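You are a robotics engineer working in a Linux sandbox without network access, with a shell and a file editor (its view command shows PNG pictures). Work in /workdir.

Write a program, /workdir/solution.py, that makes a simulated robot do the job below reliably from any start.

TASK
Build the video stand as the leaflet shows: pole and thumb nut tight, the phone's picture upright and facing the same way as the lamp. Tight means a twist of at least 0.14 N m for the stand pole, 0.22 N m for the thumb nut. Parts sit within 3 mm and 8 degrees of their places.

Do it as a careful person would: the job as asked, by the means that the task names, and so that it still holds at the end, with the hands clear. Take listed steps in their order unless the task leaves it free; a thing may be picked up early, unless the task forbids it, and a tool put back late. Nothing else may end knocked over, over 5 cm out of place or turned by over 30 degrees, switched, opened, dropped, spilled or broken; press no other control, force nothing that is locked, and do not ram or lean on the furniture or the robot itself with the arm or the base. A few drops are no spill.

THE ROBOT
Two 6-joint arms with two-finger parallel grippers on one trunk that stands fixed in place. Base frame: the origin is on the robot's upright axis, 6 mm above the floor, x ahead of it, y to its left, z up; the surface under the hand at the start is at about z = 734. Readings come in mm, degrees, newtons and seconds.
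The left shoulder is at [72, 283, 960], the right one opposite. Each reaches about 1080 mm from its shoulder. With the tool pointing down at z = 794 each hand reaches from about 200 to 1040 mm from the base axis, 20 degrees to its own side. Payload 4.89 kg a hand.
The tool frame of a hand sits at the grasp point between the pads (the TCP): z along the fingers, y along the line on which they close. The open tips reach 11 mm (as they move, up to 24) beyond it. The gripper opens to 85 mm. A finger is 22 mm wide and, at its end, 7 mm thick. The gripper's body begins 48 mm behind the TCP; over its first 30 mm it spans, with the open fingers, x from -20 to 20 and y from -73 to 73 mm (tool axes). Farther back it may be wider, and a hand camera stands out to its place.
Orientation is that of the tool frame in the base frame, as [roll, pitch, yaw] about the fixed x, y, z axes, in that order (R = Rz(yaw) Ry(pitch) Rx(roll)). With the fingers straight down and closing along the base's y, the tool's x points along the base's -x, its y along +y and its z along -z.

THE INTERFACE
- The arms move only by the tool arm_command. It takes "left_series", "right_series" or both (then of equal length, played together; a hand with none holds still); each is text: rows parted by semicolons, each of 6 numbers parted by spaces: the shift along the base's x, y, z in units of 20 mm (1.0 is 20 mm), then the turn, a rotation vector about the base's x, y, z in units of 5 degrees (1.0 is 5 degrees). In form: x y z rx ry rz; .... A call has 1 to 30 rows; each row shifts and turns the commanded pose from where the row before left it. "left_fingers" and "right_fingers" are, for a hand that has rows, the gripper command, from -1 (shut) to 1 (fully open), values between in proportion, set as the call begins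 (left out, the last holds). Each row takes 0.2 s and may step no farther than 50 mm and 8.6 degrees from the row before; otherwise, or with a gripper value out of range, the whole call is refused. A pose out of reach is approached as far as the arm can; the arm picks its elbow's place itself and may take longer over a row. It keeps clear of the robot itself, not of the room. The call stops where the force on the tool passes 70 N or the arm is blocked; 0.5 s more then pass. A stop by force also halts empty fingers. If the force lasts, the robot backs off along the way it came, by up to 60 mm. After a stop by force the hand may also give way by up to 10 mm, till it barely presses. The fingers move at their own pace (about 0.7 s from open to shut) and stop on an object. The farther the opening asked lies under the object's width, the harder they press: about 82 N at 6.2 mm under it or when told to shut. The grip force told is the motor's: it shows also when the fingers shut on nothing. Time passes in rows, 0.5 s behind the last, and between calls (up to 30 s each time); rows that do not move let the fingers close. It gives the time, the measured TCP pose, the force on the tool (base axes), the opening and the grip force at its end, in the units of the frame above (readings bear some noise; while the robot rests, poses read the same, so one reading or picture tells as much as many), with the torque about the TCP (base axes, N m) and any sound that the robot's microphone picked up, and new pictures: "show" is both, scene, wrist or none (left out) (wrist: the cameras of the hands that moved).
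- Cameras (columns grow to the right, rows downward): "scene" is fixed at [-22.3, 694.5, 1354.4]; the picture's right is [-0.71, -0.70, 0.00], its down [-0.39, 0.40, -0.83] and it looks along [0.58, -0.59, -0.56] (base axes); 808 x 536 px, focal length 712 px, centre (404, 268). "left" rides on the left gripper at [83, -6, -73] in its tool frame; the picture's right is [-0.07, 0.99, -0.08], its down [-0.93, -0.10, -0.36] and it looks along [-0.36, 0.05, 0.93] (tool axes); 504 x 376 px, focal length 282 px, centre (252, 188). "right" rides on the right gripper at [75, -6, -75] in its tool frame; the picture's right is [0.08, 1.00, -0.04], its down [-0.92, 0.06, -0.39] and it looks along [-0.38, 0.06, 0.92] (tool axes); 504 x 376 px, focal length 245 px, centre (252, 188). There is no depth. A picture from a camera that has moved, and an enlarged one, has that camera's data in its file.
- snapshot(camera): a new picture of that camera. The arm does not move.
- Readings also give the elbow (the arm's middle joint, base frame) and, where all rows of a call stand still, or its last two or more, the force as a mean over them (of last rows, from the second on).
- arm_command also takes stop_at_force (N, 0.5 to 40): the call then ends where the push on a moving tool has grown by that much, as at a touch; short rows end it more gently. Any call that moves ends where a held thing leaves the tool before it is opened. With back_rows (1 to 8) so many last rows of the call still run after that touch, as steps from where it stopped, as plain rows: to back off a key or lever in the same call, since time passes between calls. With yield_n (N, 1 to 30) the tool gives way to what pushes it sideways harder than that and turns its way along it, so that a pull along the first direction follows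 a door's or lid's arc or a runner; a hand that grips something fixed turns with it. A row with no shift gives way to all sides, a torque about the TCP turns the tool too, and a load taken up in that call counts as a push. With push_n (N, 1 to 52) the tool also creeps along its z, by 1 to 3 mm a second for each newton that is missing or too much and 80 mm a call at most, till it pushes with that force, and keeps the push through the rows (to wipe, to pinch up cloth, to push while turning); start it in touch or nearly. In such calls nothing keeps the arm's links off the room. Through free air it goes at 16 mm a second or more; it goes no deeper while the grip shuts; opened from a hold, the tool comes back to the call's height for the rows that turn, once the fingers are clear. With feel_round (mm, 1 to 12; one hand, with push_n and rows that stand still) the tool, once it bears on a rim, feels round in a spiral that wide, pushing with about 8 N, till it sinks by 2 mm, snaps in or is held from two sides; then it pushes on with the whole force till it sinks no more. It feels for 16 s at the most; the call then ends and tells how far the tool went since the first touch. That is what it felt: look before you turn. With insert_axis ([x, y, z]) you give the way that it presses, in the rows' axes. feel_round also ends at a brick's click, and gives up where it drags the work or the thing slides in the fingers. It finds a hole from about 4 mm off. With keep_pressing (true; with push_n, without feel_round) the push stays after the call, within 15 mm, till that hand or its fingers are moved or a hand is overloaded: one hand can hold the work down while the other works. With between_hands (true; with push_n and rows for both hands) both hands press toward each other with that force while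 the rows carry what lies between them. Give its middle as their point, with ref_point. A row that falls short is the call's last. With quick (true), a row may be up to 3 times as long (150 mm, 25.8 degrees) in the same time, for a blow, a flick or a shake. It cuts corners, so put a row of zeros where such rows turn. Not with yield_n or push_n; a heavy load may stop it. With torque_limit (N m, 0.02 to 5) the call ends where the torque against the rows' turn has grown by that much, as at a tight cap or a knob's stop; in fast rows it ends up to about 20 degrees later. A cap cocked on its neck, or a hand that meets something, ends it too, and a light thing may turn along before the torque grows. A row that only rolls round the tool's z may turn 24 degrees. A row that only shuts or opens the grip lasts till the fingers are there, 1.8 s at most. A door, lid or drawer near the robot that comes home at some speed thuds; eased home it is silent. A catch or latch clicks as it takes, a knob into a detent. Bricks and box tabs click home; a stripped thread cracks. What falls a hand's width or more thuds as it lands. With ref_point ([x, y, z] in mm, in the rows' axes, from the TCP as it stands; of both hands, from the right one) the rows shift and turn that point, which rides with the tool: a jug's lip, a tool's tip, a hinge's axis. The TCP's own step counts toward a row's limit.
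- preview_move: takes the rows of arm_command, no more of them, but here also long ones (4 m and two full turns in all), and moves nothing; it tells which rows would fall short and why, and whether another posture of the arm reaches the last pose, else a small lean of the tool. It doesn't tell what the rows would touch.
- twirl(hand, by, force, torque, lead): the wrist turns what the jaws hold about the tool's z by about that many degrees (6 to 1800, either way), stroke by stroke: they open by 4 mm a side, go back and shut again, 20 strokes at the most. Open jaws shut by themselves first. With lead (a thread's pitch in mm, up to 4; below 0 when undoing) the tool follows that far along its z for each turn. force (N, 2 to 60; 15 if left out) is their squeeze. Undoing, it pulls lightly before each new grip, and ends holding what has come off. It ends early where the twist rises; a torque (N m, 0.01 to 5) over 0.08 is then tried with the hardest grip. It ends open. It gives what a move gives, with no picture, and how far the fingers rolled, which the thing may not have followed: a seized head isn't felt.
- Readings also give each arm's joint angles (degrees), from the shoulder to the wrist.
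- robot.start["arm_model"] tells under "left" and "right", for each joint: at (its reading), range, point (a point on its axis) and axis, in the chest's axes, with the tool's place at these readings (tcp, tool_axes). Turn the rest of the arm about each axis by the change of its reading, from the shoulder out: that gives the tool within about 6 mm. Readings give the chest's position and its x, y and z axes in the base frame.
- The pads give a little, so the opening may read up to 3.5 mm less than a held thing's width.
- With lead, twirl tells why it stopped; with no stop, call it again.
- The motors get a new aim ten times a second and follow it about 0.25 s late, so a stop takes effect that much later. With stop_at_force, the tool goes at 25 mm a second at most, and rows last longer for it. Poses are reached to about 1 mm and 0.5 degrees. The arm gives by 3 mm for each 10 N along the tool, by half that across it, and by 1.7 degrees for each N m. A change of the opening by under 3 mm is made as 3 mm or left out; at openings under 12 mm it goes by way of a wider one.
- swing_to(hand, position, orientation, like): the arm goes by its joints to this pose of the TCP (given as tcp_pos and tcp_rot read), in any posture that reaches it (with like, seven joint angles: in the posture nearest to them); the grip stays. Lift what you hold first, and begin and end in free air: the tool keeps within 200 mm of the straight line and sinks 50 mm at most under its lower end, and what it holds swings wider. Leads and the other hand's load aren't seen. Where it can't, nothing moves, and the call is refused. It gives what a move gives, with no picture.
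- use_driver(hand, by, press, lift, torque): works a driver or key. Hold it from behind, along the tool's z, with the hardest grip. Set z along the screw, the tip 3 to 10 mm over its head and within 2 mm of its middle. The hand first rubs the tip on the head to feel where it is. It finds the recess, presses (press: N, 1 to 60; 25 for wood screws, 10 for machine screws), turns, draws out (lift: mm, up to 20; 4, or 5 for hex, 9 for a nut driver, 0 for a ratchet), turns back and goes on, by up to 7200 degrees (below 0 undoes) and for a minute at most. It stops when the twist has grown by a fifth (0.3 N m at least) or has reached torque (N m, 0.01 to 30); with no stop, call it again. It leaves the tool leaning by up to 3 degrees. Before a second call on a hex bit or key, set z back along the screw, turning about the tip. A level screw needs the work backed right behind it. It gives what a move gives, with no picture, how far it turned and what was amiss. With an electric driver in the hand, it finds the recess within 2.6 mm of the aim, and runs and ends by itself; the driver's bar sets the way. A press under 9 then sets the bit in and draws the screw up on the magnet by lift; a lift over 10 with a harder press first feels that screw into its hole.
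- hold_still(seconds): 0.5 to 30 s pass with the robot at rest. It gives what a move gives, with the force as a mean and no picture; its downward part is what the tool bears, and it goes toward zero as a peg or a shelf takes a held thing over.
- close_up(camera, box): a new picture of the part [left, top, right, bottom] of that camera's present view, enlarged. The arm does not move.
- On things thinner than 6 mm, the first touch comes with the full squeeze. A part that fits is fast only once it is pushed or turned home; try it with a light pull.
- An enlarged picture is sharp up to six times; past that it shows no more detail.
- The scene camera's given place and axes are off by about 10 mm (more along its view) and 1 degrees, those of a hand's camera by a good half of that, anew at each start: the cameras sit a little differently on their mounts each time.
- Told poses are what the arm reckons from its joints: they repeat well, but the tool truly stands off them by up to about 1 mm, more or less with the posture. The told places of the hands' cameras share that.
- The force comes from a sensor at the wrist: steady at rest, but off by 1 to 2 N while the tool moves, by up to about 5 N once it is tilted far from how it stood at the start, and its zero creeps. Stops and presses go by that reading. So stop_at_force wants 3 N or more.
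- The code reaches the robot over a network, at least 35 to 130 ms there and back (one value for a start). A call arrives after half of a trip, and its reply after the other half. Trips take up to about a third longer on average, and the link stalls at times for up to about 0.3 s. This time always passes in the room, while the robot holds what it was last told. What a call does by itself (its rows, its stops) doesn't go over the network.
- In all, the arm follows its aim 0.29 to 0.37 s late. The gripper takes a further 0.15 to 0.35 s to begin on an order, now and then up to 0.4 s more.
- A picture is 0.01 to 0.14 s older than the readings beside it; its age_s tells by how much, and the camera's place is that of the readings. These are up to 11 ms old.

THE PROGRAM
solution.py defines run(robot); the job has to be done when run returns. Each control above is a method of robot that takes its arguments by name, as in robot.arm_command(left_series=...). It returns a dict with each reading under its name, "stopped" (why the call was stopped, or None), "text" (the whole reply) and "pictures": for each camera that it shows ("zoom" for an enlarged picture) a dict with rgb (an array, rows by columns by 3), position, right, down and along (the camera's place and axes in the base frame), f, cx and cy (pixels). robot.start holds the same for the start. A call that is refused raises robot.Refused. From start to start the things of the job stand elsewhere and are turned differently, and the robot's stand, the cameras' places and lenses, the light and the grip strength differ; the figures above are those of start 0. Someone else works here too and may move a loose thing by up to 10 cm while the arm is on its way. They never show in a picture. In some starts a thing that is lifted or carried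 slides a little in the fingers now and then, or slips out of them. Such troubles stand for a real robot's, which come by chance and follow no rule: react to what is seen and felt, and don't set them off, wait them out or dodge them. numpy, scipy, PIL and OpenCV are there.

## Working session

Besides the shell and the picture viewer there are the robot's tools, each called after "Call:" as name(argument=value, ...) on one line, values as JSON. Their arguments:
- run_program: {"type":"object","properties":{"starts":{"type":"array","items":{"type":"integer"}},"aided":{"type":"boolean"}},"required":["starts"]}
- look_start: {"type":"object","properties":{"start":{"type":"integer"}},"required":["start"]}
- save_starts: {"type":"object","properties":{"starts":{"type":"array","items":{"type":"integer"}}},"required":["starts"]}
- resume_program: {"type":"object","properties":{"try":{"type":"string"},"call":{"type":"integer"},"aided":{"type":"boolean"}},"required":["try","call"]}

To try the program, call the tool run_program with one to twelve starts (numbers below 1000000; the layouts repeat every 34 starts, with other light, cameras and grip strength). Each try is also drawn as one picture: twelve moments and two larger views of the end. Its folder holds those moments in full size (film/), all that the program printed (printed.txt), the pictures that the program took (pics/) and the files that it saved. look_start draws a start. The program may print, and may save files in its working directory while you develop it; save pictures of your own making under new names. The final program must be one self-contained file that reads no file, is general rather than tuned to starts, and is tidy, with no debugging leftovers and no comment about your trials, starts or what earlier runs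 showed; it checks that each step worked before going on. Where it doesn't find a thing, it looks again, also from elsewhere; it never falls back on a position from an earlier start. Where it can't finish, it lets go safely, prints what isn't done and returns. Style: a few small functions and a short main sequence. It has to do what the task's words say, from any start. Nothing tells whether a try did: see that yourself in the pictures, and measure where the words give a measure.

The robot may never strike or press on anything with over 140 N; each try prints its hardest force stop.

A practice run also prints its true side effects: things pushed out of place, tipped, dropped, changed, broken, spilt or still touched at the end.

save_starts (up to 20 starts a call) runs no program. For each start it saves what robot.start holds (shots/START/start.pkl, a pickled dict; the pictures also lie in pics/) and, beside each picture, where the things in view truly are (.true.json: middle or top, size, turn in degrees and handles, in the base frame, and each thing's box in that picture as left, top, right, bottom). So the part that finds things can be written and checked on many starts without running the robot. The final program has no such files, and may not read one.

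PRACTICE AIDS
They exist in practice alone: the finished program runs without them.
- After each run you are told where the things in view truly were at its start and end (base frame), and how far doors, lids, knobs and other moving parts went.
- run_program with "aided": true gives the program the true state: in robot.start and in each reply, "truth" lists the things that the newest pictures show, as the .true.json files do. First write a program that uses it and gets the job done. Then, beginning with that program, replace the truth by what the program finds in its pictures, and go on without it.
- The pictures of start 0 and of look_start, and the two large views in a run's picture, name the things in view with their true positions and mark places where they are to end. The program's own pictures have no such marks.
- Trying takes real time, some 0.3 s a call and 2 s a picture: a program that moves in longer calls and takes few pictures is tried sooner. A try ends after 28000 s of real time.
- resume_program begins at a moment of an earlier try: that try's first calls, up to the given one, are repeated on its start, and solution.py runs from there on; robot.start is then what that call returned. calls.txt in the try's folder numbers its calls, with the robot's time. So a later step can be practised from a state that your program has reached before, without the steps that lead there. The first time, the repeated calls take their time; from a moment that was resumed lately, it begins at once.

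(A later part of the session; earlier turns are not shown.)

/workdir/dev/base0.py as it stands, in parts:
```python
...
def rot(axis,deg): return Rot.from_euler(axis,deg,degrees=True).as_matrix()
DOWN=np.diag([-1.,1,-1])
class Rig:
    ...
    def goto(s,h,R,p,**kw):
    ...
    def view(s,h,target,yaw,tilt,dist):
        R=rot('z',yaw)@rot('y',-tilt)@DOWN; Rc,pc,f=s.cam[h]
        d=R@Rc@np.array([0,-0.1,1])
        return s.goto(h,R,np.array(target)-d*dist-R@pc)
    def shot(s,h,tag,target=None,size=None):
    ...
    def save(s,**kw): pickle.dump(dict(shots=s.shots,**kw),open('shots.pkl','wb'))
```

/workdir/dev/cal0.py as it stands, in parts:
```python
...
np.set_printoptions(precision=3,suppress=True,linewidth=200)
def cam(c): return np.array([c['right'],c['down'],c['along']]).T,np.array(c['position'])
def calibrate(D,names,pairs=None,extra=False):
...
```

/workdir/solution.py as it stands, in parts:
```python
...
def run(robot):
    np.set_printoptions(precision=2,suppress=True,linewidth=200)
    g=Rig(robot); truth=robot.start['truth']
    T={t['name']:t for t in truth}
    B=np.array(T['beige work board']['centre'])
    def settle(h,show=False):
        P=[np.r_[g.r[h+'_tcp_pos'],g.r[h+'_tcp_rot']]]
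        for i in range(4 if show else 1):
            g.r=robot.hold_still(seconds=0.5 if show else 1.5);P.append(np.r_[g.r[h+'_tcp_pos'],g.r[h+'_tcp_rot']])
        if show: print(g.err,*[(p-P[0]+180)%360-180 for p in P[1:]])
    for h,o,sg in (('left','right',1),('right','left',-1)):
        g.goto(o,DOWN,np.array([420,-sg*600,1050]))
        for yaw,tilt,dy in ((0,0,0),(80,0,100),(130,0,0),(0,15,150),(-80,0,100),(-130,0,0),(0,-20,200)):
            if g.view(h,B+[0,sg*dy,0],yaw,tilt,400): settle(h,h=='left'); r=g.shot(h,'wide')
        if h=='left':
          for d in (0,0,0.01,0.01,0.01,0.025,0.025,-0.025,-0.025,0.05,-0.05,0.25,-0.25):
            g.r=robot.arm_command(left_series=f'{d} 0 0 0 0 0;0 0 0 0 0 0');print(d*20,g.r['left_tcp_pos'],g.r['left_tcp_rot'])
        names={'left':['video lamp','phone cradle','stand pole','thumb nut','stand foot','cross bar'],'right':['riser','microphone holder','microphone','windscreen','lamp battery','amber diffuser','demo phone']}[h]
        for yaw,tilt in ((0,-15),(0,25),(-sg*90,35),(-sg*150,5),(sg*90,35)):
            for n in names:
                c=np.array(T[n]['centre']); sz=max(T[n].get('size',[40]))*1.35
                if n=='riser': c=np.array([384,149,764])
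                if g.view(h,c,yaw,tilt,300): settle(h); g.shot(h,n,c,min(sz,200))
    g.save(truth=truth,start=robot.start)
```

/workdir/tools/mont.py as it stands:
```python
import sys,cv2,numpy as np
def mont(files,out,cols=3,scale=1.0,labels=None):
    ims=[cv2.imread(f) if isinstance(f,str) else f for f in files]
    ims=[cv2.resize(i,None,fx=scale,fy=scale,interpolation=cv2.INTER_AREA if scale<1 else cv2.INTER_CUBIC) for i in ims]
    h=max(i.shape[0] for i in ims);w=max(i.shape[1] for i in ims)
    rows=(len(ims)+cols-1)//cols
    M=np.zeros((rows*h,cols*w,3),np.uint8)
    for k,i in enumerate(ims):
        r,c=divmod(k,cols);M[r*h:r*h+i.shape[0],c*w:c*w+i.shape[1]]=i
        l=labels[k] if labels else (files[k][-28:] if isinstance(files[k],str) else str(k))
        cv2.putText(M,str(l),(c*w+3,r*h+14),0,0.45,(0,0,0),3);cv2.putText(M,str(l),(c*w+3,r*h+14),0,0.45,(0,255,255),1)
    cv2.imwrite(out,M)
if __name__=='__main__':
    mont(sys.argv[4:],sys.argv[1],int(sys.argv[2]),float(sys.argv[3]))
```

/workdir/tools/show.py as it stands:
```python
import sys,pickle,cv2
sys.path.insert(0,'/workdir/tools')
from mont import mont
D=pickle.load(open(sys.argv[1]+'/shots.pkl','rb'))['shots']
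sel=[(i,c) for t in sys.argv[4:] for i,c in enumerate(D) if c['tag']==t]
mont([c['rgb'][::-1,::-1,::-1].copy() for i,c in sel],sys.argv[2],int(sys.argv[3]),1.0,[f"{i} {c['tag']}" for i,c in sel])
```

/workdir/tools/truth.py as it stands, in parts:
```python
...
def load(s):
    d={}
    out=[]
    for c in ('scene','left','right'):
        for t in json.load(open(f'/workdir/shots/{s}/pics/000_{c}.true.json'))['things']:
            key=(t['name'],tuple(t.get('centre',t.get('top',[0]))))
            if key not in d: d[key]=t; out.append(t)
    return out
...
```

```bash
cd /workdir; cat > dev/geo0.py <<'E'
import numpy as np,cv2,pickle,sys
from scipy.spatial import ConvexHull
from scipy.spatial.transform import Rotation as Rot
sys.path.insert(0,'/workdir/tools')
from mont import mont
np.set_printoptions(precision=2,suppress=True,linewidth=200)
def unit(v): return v/(np.linalg.norm(v,axis=-1,keepdims=True)+1e-12)
def pose(p=(0,0,0),w=(0,0,0)):
    T=np.eye(4);T[:3,:3]=Rot.from_rotvec(w,degrees=True).as_matrix();T[:3,3]=p;return T
def put(T,P): return P@T[:3,:3].T+T[:3,3]
inv=np.linalg.inv
def box(x,y,z):
    x,y=[(-a,a) if np.isscalar(a) else a for a in (x,y)]
    return np.array([(a,b,c) for a in x for b in y for c in z],float)
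def rod(*rings,x=0,y=0,n=40):
    a=np.arange(n)*2*np.pi/n
    return np.concatenate([np.c_[x+r*np.cos(a),y+r*np.sin(a),np.full(n,z)] for r,z in rings])
class Shape:
    def __init__(s,solids,step=1.5):
        s.planes=[];I=[];off=0;N=[]
        for V in solids:
            h=ConvexHull(V);s.planes.append(np.unique(h.equations.round(5),axis=0))
            for f,nb in enumerate(h.neighbors):
                for k,g in enumerate(nb):
                    if g>f and h.equations[f,:3]@h.equations[g,:3]<0.9999:
                        a,b=np.delete(h.simplices[f],k);L=np.linalg.norm(V[a]-V[b])
                        if L<0.3: continue
                        n=max(1,round(L/step))
                        for t in (np.arange(n)+.5)/n: I.append((a+off,b+off,t));N.append(h.equations[[f,g],:3])
            off+=len(V)
        I=np.array(I);s.a,s.b,s.t=I[:,0].astype(int),I[:,1].astype(int),I[:,2:];s.N=np.array(N)
        V=np.concatenate(solids);s.P=s.at(solids);s.T=unit(V[s.b]-V[s.a]);s.sharp=(s.N[:,0]*s.N[:,1]).sum(1)<0.85
    def at(s,solids):
        V=np.concatenate(solids);return V[s.a]*(1-s.t)+V[s.b]*s.t
    def hides(s,P,eye):
        hid=np.zeros(len(P),bool)
        for E in s.planes:
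            a=P@E[:,:3].T+E[:,3];b=E[:,:3]@eye+E[:,3];t=a/(a-b+1e-12)
            hid|=np.where(a>b,t,0).max(1).clip(0)<np.where(a<b,t,1).min(1)
        return hid
    def seen(s,eye):
        d=np.einsum('nkj,nj->nk',s.N,unit(eye-s.P))>0
        i=np.flatnonzero((d[:,0]^d[:,1])|(d[:,0]&s.sharp))
        return i[~s.hides(s.P[i]+0.1*s.N[i].sum(1),eye)]
class View:
    def __init__(s,c,fix):
        s.c=c;s.T0=np.eye(4);s.T0[:3,:3]=Rot.from_matrix(np.array([c['right'],c['down'],c['along']]).T).as_matrix();s.T0[:3,3]=c['position'];s.fix=fix;s.im=c['rgb'].astype(np.float32);s.bl={};s.shift=np.zeros(3)
    @property
    def T(s): return s.T0@s.fix[s.c['hand']]@pose(s.shift)
    def px(s,X):
        q=put(inv(s.T),X);return q[...,:2]/q[...,2:]*s.c['f']+[s.c['cx']-.5,s.c['cy']-.5]
    def edges(s,X,T,reach):
        eye=s.T[:3,3];m=unit(np.cross(T,X-eye));steps=np.linspace(-reach,reach,25)
        u=s.px(X[:,None]+m[:,None]*steps[:,None]).astype(np.float32)
        sg=max(0.7,round(np.median(np.linalg.norm(u[:,1]-u[:,0],axis=1))*0.6,1))
        if sg not in s.bl: s.bl[sg]=cv2.GaussianBlur(s.im,(0,0),sg)
        pr=cv2.remap(s.bl[sg],u[...,0],u[...,1],cv2.INTER_LINEAR,borderMode=cv2.BORDER_REPLICATE)
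        g=np.linalg.norm(pr[:,2:]-pr[:,:-2],axis=2)*max(1,1/np.median(np.linalg.norm(u[:,1]-u[:,0],axis=1)))
        pk=(g[:,1:-1]>g[:,2:])&(g[:,1:-1]>=g[:,:-2]);c=g[:,1:-1]/(pr[:,2:-2].mean(2)+40)
        sc=pk*c**2/(c**2+0.25**2)*np.exp(-(steps[2:-2]/reach*1.6)**2)
        k=sc.argmax(1);i=np.arange(len(X));a,b,c=g[i,k],g[i,k+1],g[i,k+2]
        r=steps[k+2]+np.clip(.5*(a-c)/(a-2*b+c-1e-6),-1,1)*(steps[1]-steps[0])
        H,W=s.im.shape[:2];ins=((u[:,12]>3)&(u[:,12]<[W-4,H-4])).all(1)
        return m,r,sc[i,k]*ins
def overlay(v,items,z=1):
    im=cv2.resize((255*(v.im[...,::-1]/255)**0.7).astype(np.uint8),None,fx=z,fy=z)
    for sh,T in items:
        i=sh.seen(put(inv(T),v.T[:3,3]))
        for u in (v.px(put(T,sh.P[i]))+.5)*z-.5: cv2.circle(im,tuple((u*16).astype(int).tolist()),10,(255,0,255),-1,cv2.LINE_AA,4)
    return im[::-1,::-1].copy()
E
cat > dev/dims.py <<'E'
from geo0 import *
from types import SimpleNamespace as NS
def peg(d): return box(d.pw,d.pw,(0,d.ph))
def top(x,y,z): return box(x,y,(z-.01,z+.02))
def disc(r,z,**k): return rod((r,z-.01),(r,z+.02),**k)
M={
'stand foot':(dict(r=58,z1=14,r2=55,z2=17,rs=4,rt=3,zs=27,H=28),lambda d:[rod((d.r,0),(d.r,d.z1),(d.r2,d.z2),n=80),rod((d.rs,d.z2),(d.rs,d.zs),(d.rt,d.H),n=20)]),
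'stand pole':(dict(r=12.8,a=22,b=49,c=58,rb=13,rs=4,H=81),lambda d:[rod((d.r,0),(d.r,d.a)),rod((d.rb,d.a),(d.rb,d.b)),rod((d.r,d.b),(d.r,d.c-1),(d.r-1,d.c)),rod((d.rs,d.c),(d.rs,d.H-1),(d.rs-1,d.H),n=20)]),
'cross bar':(dict(L=123,w=16,H=12,sx=105,sy=48,o=10,i=7.5,tw=10,rh=4.3),lambda d:[np.r_[box(d.L,d.w-6,(0,d.H)),box(d.L-1.8,d.w-1.8,(0,d.H)),box(d.L-6,d.w,(0,d.H))],box(d.tw,(-d.sy-d.o,-d.w),(0,d.H)),disc(d.rh,d.H,n=20)]+[top((x-a,x+a),(y-a,y+a),d.H) for x,y in((d.sx,0),(-d.sx,0),(0,-d.sy)) for a in(d.o,d.i)]),
'thumb nut':(dict(r=15.8,H=16,rh=4),lambda d:[rod((d.r,0),(d.r,d.H)),disc(d.rh,d.H,n=20)]),
'riser':(dict(pw=6,ph=10,w=10,H=40,i=7.5),lambda d:[peg(d),box(d.w,d.w,(d.ph,d.H)),top(d.i,d.i,d.H)]),
'phone cradle':(dict(pw=6,ph=10,L=70.5,w=8.5,H=32,iL=68,iw=6),lambda d:[peg(d),box(d.L,d.w,(d.ph,d.H)),top(d.iL,d.iw,d.H)]),
'microphone holder':(dict(pw=6,ph=10,r=14,z=13,H=35,i=12,w=9),lambda d:[peg(d),box(d.w,d.w,(d.ph,d.z)),rod((d.r,d.z),(d.r,d.H)),disc(d.i,d.H)]),
'microphone':(dict(r=10,a=44,b=61,rt=8,H=65),lambda d:[rod((d.r,0),(d.r,d.a)),rod((d.r,d.a),(d.r,d.b),(d.rt,d.H))]),
'windscreen':(dict(r=16,b=30,rt=12,H=36),lambda d:[rod((d.r,0),(d.r,d.b),(d.rt,d.H))]),
'lamp battery':(dict(x=18,y=6,a=50,H=58,c=1.5),lambda d:[np.r_[box(d.x,d.y-d.c,(d.c,d.a)),box(d.x-d.c,d.y,(d.c,d.a)),box(d.x-d.c,d.y-d.c,(0,d.a))],np.r_[box(d.x,d.y-d.c,(d.a,d.H-d.c)),box(d.x-d.c,d.y,(d.a,d.H-d.c)),box(d.x-d.c,d.y-d.c,(d.a,d.H))]]),
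'amber diffuser':(dict(x=31,y=1.5,H=57,c=2.5),lambda d:[np.r_[box(d.x,d.y,(d.c,d.H-d.c)),box(d.x-d.c,d.y,(0,d.H))]]),
'demo phone':(dict(x=66,y=4,H=64,c=8),lambda d:[np.concatenate([box(d.x-d.c*(1-np.cos(a)),d.y,(d.c*(1-np.sin(a)),d.H-d.c*(1-np.sin(a)))) for a in np.radians([0,22,45,68,90])])]),
'video lamp':(dict(pw=6,ph=10,x=35,y0=-19.5,y1=19.5,z=14,s0=-12,s1=0,H=60,px=22,pz=40,ix=20,i0=1.5,i1=17.5,rx=26,ry=-17,rz=60,wx=31.5,wz=57,lx=29,l0=18,l1=56,py=0),lambda d:[box(d.pw,(d.py-d.pw,d.py+d.pw),(0,d.ph)),box(d.x,(d.y0,d.y1),(d.ph,d.z)),box(d.x,(d.s0,d.s1),(d.z,d.H)),box(d.px,(d.s1,d.y1),(d.z,d.pz)),top(d.ix,(d.i0,d.i1),d.pz),box(d.lx,(d.s0-.02,d.s0+.01),(d.l0,d.l1))]+[box((s*d.rx,s*d.x),(d.y0,d.ry),(d.z,d.rz)) for s in(1,-1)]+[box((s*d.wx,s*d.x),(d.ry,d.s0),(d.z,d.wz)) for s in(1,-1)]),
}
def solve(views,parts,fix,reaches,dims=False,cams=False,shift=0.5,frozen=()):
    for reach in reaches:
        cols={};n=0
        def col(k,m):
            nonlocal n
            if k not in cols: cols[k]=np.arange(n,n+m);n+=m
            return cols[k]
        rows=[]
        for name,p in parts.items():
            D,f=M[p.kind];sh=p.shape=Shape([v*p.k for v in f(NS(**D))])
            dP=np.stack([(sh.at([v*p.k for v in f(NS(**{**D,k:D[k]+.01}))])-sh.P)/.01 for k in D],2)
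            for vi,v in enumerate(views):
                if v.c['tag']!=name: continue
                T=p.T;i=sh.seen(put(inv(T),v.T[:3,3]))
                if p.kind in('demo phone','amber diffuser'): i=i[sh.P[i,2]>18]
                X=put(T,sh.P[i]);m,r,w=v.edges(X,sh.T[i]@T[:3,:3].T,reach)
                C=[col(name,6),col(vi,2)];J=[m,np.cross(X-T[:3,3],m)*np.pi/180,-(m@v.T[:3,:2])]
                if cams: C.append(col(v.c['hand'],6));J+=[-m@v.T[:3,:3],-np.cross(X-v.T[:3,3],m)@v.T[:3,:3]*np.pi/180]
                if dims: C.append(col((p.kind,'d'),len(D)));J.append(np.einsum('nj,njk->nk',m@T[:3,:3],dP[i]))
                rows.append((np.concatenate(C),np.concatenate(J,1),r,w))
        pr=np.full(n,1/(3*reach)**2)
        for k,c in cols.items():
            if isinstance(k,int): pr[c]=1/shift**2
            if isinstance(k,tuple): pr[c]=[1e6 if (k[0],q) in frozen else 2/reach**2 for q in M[k[0]][0]]
        x=np.zeros(n)
        for it in range(6):
            A=np.diag(pr);b=np.zeros(n)
            for k,c in cols.items():
                if isinstance(k,int): b[c]-=views[k].shift[:2]*pr[c]
            for c,J,r,w in rows:
                W=w/(1+((r-J@x[c])/(reach*(.5 if it<2 else .15)))**2)**2/(reach*.3)**2
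                A[np.ix_(c,c)]+=J.T*W@J;b[c]+=J.T@(W*r)
            x=np.linalg.solve(A,b)
        for k,c in cols.items():
            if isinstance(k,int): views[k].shift[:2]+=x[c]
            elif isinstance(k,tuple):
                for q,e in zip(M[k[0]][0],x[c]): M[k[0]][0][q]+=e
            elif k in fix: fix[k]=fix[k]@pose(x[c[:3]],x[c[3:]])
            else:
                T=parts[k].T;T[:3,:3]=pose(w=x[c[3:]])[:3,:3]@T[:3,:3];T[:3,3]+=x[c[:3]]
if __name__=='__main__':
    S=pickle.load(open('/workdir/runs/006_start8/shots.pkl','rb'))
    fix={'left':pose([-1.4,.3,-.3],[-.15,-.7,-.15]),'right':pose([-6.7,2,13],[.53,-.28,-.1])}
    views=[View(c,fix) for c in S['shots'] if c['tag']!='wide'];parts={}
    for t in S['truth']:
        n=t['name']
        if n in M and n not in parts:
            T=pose(t['centre'],(0,0,t.get('yaw',0)))
            if n=='stand pole': T=T@pose(w=(-90,0,0))
            if n=='thumb nut': T=pose(t['centre'],(-25,0,0))
            if n=='cross bar': T=T@pose((0,21,0))
            parts[n]=NS(kind=n,k=658/660,T=T@pose((0,0,-M[n][0]['H']/2)))
    solve(views,parts,fix,[5,4,3,3,2],shift=1)
    solve(views,parts,fix,[3,2,2,1.5,1.5],dims=True,cams=True)
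    solve(views,parts,fix,[1,1,1,.7,.7],dims=True,cams=True)
    for n,p in parts.items(): print(n,p.T[:3,3],p.T[:3,2],{k:round(float(v),1) for k,v in M[n][0].items()})
    for h in fix: print(h,fix[h][:3,3],Rot.from_matrix(fix[h][:3,:3]).as_rotvec(degrees=True),np.array([v.shift[:2] for v in views if v.c['hand']==h]).std(0))
    pickle.dump((fix,{n:p.T for n,p in parts.items()},{n:M[n][0] for n in M},[v.shift for v in views]),open('/workdir/dev/dims.pkl','wb'))
    ims=[overlay(v,[(parts[n].shape,parts[n].T)]) for n in M for v in [v for v in views if v.c['tag']==n][(0 if n=='video lamp' else 2):(5 if n=='video lamp' else 3)]]
    mont(ims[:12],'/workdir/view/a.png',4,0.85);mont(ims[12:],'/workdir/view/b.png',3,1.1)
E
cd dev; time python3 dims.py
```

```text
stand foot [446.42 -87.95 746.02] [ 0. -0.  1.] {'r': 58.3, 'z1': 10.0, 'r2': 54.3, 'z2': 14.1, 'rs': 4.1, 'rt': 3.1, 'zs': 23.9, 'H': 26.3}
cross bar [319.61 -39.3  744.54] [0. 0. 1.] {'L': 123.8, 'w': 16.1, 'H': 11.8, 'sx': 105.7, 'sy': 48.3, 'o': 10.2, 'i': 7.2, 'tw': 10.1, 'rh': 4.2}
riser [383.6  148.17 744.66] [0. 0. 1.] {'pw': 5.7, 'ph': 11.1, 'w': 10.1, 'H': 39.5, 'i': 7.3}
phone cradle [334.87 159.54 745.45] [-0. -0.  1.] {'pw': 5.9, 'ph': 10.7, 'L': 70.8, 'w': 8.6, 'H': 31.0, 'iL': 68.2, 'iw': 6.0}
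demo phone [ 531.7  -263.95  743.16] [0. 0. 1.] {'x': 66.1, 'y': 4.3, 'H': 64.0, 'c': 7.2}
video lamp [532.24 222.83 744.72] [-0. -0.  1.] {'pw': 6.0, 'ph': 9.4, 'x': 35.1, 'y0': -18.4, 'y1': 18.4, 'z': 13.5, 's0': -11.4, 's1': 0.7, 'H': 59.6, 'px': 21.0, 'pz': 39.8, 'ix': 19.7, 'i0': 2.0, 'i1': 17.2, 'rx': 27.1, 'ry': -18.4, 'rz': 59.8, 'wx': 31.5, 'wz': 58.0, 'lx': 29.4, 'l0': 17.3, 'l1': 57.7, 'py': 0.0}
amber diffuser [ 325.3  -207.34  745.03] [0.05 0.   1.  ] {'x': 31.3, 'y': 1.6, 'H': 57.0, 'c': 3.0}
lamp battery [ 491.   -282.86  744.06] [0. 0. 1.] {'x': 17.8, 'y': 6.1, 'a': 50.3, 'H': 58.4, 'c': 1.0}
microphone holder [ 365.59 -177.69  745.67] [0. 0. 1.] {'pw': 5.9, 'ph': 10.3, 'r': 14.1, 'z': 12.9, 'H': 34.1, 'i': 12.0, 'w': 8.6}
microphone [ 478.13 -390.29  733.64] [0. 0. 1.] {'r': 10.1, 'a': 43.0, 'b': 61.2, 'rt': 8.1, 'H': 64.2}
windscreen [550.72 -85.31 743.54] [0.04 0.04 1.  ] {'r': 16.6, 'b': 30.6, 'rt': 12.5, 'H': 34.7}
stand pole [447.87  87.92 756.79] [-0.35  0.94  0.  ] {'r': 13.1, 'a': 22.2, 'b': 50.3, 'c': 59.4, 'rb': 13.2, 'rs': 4.0, 'H': 81.5}
thumb nut [324.48 301.21 739.61] [0.02 0.42 0.91] {'r': 16.1, 'H': 12.1, 'rh': 4.4}
left [-1.64  0.12 -2.01] [-0.18 -0.62 -0.3 ] [0.17 0.13]
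right [-7.02  2.13 10.98] [ 0.51 -0.22 -0.29] [0.23 0.21]
real	0m4.104s
user	0m4.834s
sys	0m0.578s
```

View /workdir/view/a.png

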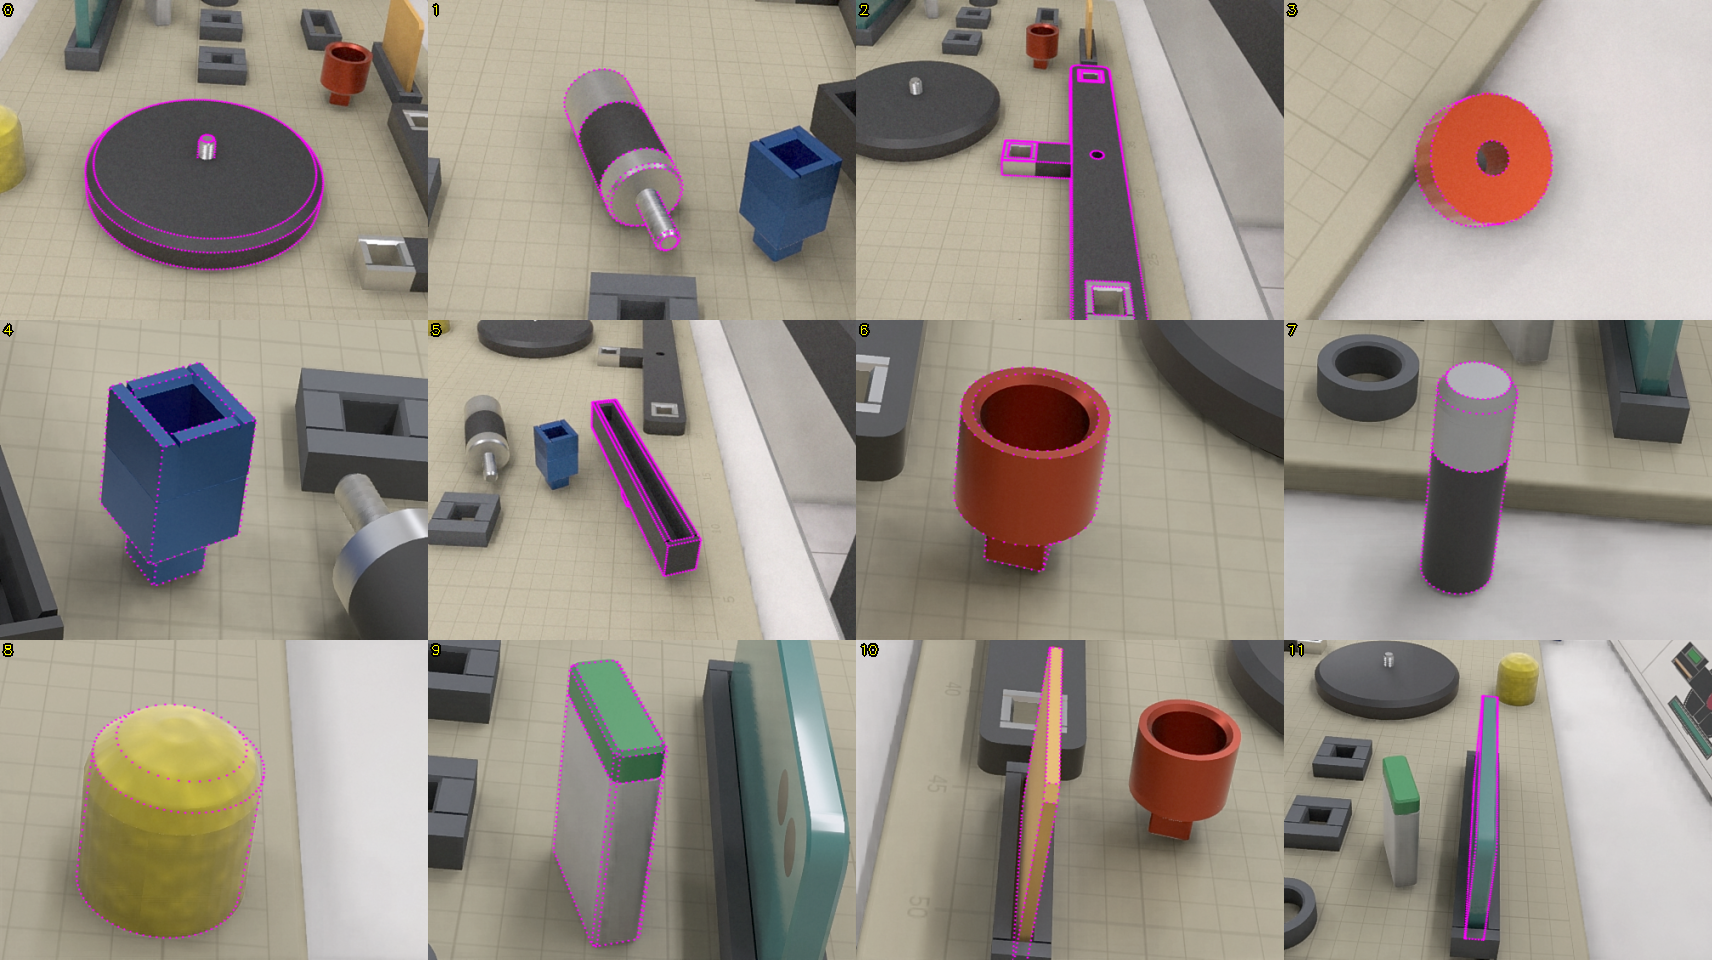

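View /workdir/view/b.png

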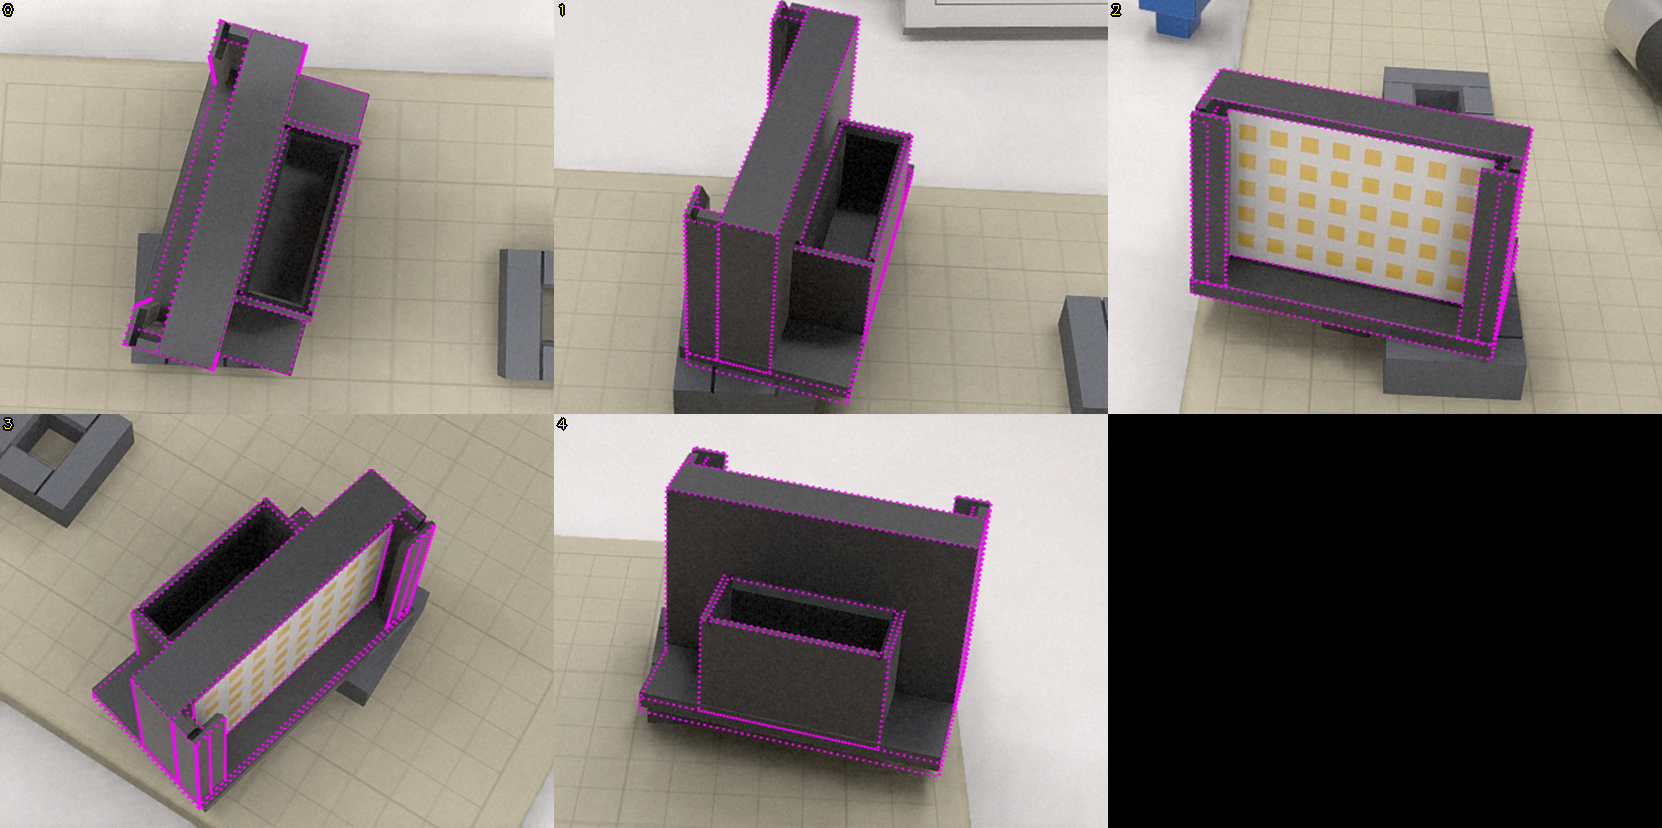

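```bash
cd /workdir; cat > dev/exp_common.py <<'E'
np.set_printoptions(precision=1,suppress=True,linewidth=200)
FIX,PT,_,_=pickle.load(open('/workdir/dev/dims.pkl','rb'))
UP=np.array([0,0,1.])
def brief(tag,r,h):
    t=r['text']; extra=[l for l in t.split('\n') if not l.startswith(('t:','left_','right_','chest'))]
    print(tag,'t',r['t'],r[h+'_tcp_pos'],r[h+'_tcp_rot'],'F',r[h+'_wrist_force'],'M',r[h+'_moment'],'open',r[h+'_opening'],r[h+'_grip_force'],'|',r['stopped'],extra)
def fingers(g,h,w):
    g.r=g.robot.arm_command(**{h+'_series':'0 0 0 0 0 0',h+'_fingers':w/42.5-1}); return g.r
def frame(y,z): return np.array([np.cross(y,z),y,z]).T
def still(g): g.r=g.robot.hold_still(seconds=0.5); return g.r
E
cat dev/base0.py dev/exp_common.py - > solution.py <<'E'
def run(robot):
    g=Rig(robot)
    P=np.array([450,150,1000.])
    def side(dz=0):
        g.view('right',P+[0,0,dz],90,62,450); still(g)
    side(40)
    for yaw in (0,-90):
        g.goto('left',rot('z',yaw)@DOWN,P)
        for w in ((85,) if yaw==0 else (85,50,25,0)):
            brief('open',fingers(g,'left',w),'left'); still(g); g.shot('right','hand',P+[0,0,50],200); g.shot('left','own')
        g.shot('right','arm',P+[0,0,120],450)
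    for n,z,w,yaw in (('video lamp',50,85,-12),('thumb nut',10,50,90),('windscreen',20,50,0)):
        T=PT[n]; c=T[:3,3]+T[:3,2]*z+UP*(14 if n!='video lamp' else 5)
        if n=='video lamp': c-=T[:3,1]*5; yaw=-102
        R=rot('z',yaw)@DOWN
        g.goto('left',R,c+UP*100); fingers(g,'left',w); g.goto('left',R,c); brief(n,fingers(g,'left',0 if n!='windscreen' else 29),'left')
        g.goto('left',R,c+UP*100); brief(n,still(g),'left')
        g.view('right',P+[0,0,-30],90,70,350)
        for y in (0,-90):
            g.goto('left',rot('z',y)@DOWN,P); still(g); g.shot('right','held',P+[0,0,-25],100 if n=='video lamp' else 70)
        g.shot('left','heldown',P+[0,0,-25],100)
        g.goto('left',R,c+UP*100); g.goto('left',R,c+UP*1); fingers(g,'left',w); g.goto('left',R,c+UP*100)
    g.save()
E
cat > tools/grid.py <<'E'
import sys;sys.path.insert(0,'/workdir/dev')
from geo0 import *
FIX=pickle.load(open('/workdir/dev/dims.pkl','rb'))[0]
S=pickle.load(open(sys.argv[1]+'/shots.pkl','rb'))['shots'];ims=[]
for c in S:
    if c['tag'] in('hand','arm'):
        v=View(c,FIX);R,p=c['tools']['left'];ax=0 if abs(R[:,0]@v.T[:3,2])<.5 else 1
        s,x0,z0,st=(0.45,-125,-170,20) if c['tag']=='hand' else (1,-280,-400,50)
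        a,b=np.meshgrid(x0+s*np.arange(560),z0+s*np.arange(460));X=p+a[...,None]*R[:,ax]+b[...,None]*R[:,2];u=v.px(X).astype(np.float32)
        im=(255*(cv2.remap(v.im,u[...,0],u[...,1],1)[...,::-1]/255)**.6).astype(np.uint8).copy();o=im.copy()
        for g in range(-400,400,st):
            x,y=int((g-x0)/s),int((g-z0)/s);cv2.line(o,(x,0),(x,999),(0,0,255),1);cv2.line(o,(0,y),(999,y),(0,0,255),1)
        im=cv2.addWeighted(im,.7,o,.3,0)
        for g in range(-400,400,st):
            x,y=int((g-x0)/s),int((g-z0)/s);cv2.putText(im,str(g),(x,455),0,.35,(255,0,0));cv2.putText(im,str(g),(0,y),0,.35,(255,0,0))
        ims.append(im)
mont([ims[i] for i in (0,1,2,3,4,6)],'/workdir/view/a.png',3)
E
```

```text
(no output)
```

Call:
run_program(starts=[8], aided=true)

```text
start 8: the program ran to its end; ended at 106 s after 80 calls; force stops 0; side effects: none; picture: runs/007_start8/film.png
truly, at the start (base frame, mm): stand foot middle [447.0, -88.0, 758.0], turned -173.0 degrees; cross bar middle [341.0, -38.0, 750.0], turned 92.0 degrees; riser middle [384.0, 149.0, 764.0], turned 34.0 degrees; riser middle [599.0, 81.0, 752.0], turned -13.0 degrees; phone cradle middle [335.0, 160.0, 760.0], turned 111.0 degrees; demo phone middle [532.0, -263.0, 776.0], turned 92.0 degrees; video lamp middle [532.0, 223.0, 774.0], turned 168.0 degrees; amber diffuser middle [327.0, -207.0, 773.0], turned -88.0 degrees; lamp battery middle [492.0, -282.0, 773.0], turned -69.0 degrees; microphone holder middle [366.0, -177.0, 762.0], turned -9.0 degrees; microphone middle [479.0, -390.0, 765.0], turned -14.0 degrees; windscreen middle [552.0, -84.0, 763.0]; stand pole middle [434.0, 126.0, 757.0], turned 20.0 degrees; thumb nut middle [325.0, 303.0, 743.0],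 turned 111.0 degrees; video stand leaflet middle [765.0, 1.0, 865.0], turned -83.0 degrees; beige work board middle [430.0, -35.0, 745.0], turned -88.0 degrees
truly, at the end (base frame, mm): stand foot middle [447.0, -88.0, 758.0], turned -173.0 degrees; cross bar middle [341.0, -38.0, 750.0], turned 92.0 degrees; riser middle [384.0, 149.0, 764.0], turned 34.0 degrees; riser middle [599.0, 81.0, 752.0], turned -13.0 degrees; phone cradle middle [335.0, 160.0, 760.0], turned 111.0 degrees; demo phone middle [532.0, -263.0, 776.0], turned 92.0 degrees; video lamp middle [533.0, 224.0, 774.0], turned 168.0 degrees; amber diffuser middle [327.0, -207.0, 773.0], turned -88.0 degrees; lamp battery middle [492.0, -282.0, 773.0], turned -69.0 degrees; microphone holder middle [366.0, -177.0, 762.0], turned -9.0 degrees; windscreen middle [552.0, -84.0, 763.0]; stand pole middle [434.0, 126.0, 757.0], turned 20.0 degrees; thumb nut middle [323.0, 302.0, 743.0], turned 113.0 degrees; beige work board middle [430.0, -35.0, 745.0], turned -88.0 degrees; video stand leaflet middle [765.0, 1.0, 865.0], turned -83.0 degrees
open t 7.8 [450.3, 149.8, 1000.2] [-180.0, 0.0, -180.0] F [-0.6, 0.4, -0.1] M [-0.06, -0.09, 0.0] open 85.0 0.1 | None ["left joints allow a turn about the tool's z of: [190.0, -150.0]"]
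open t 13.3 [450.0, 149.7, 1000.2] [-179.9, 0.0, 90.0] F [0.0, 0.5, -0.2] M [-0.07, -0.01, 0.02] open 85.0 0.0 | None ["left joints allow a turn about the tool's z of: [100.0, -240.0]"]
open t 16.1 [450.0, 149.7, 1000.2] [-179.9, 0.0, 90.0] F [0.1, 0.4, -0.3] M [-0.05, 0.01, 0.01] open 50.3 0.1 | None ["left joints allow a turn about the tool's z of: [100.0, -240.0]"]
open t 18.9 [450.1, 149.7, 1000.2] [-179.9, 0.0, 90.0] F [-0.4, 0.5, -0.1] M [-0.08, -0.06, 0.01] open 25.4 0.0 | None ["left joints allow a turn about the tool's z of: [100.0, -240.0]"]
open t 21.8 [450.0, 149.7, 1000.2] [-179.9, 0.0, 90.0] F [0.1, 0.3, -0.7] M [-0.04, 0.01, 0.01] open 0.0 39.8 | None ["left joints allow a turn about the tool's z of: [100.0, -240.0]"]
video lamp t 30.1 [533.0, 226.8, 800.1] [180.0, -0.1, 78.1] F [0.0, 0.1, 0.4] M [-0.02, -0.01, 0.0] open 69.4 54.4 | None ["left joints allow a turn about the tool's z of: [80.0, -270.0]"]
video lamp t 32.6 [533.2, 227.9, 899.9] [180.0, -0.1, 78.1] F [0.1, -0.3, -0.8] M [0.05, -0.01, -0.01] open 69.4 54.6 | None []
thumb nut t 59.0 [323.7, 305.6, 762.4] [179.7, 0.0, -89.6] F [0.3, 0.5, 0.0] M [-0.05, 0.04, 0.01] open 29.6 55.4 | None ["left joints allow a turn about the tool's z of: [260.0, -90.0]"]
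thumb nut t 61.5 [325.2, 305.2, 863.3] [-179.9, 0.3, -90.1] F [0.0, 0.4, -0.4] M [-0.06, -0.02, 0.02] open 29.6 55.3 | None []
windscreen t 87.7 [551.9, -84.6, 812.0] [180.0, -0.1, -180.0] F [-0.6, -0.1, 0.6] M [0.0, -0.08, -0.01] open 29.6 0.1 | None ["left joints allow a turn about the tool's z of: [210.0, -140.0]"]
windscreen t 90.0 [551.7, -84.5, 877.9] [180.0, -0.1, -180.0] F [-0.3, 0.6, 0.1] M [-0.09, -0.04, -0.01] open 29.6 0.1 | None []
```

```bash
cd /workdir; python3 tools/grid.py runs/007_start8; python3 tools/show.py runs/007_start8 view/b.png 3 held heldown
```

```text
(no output)
```

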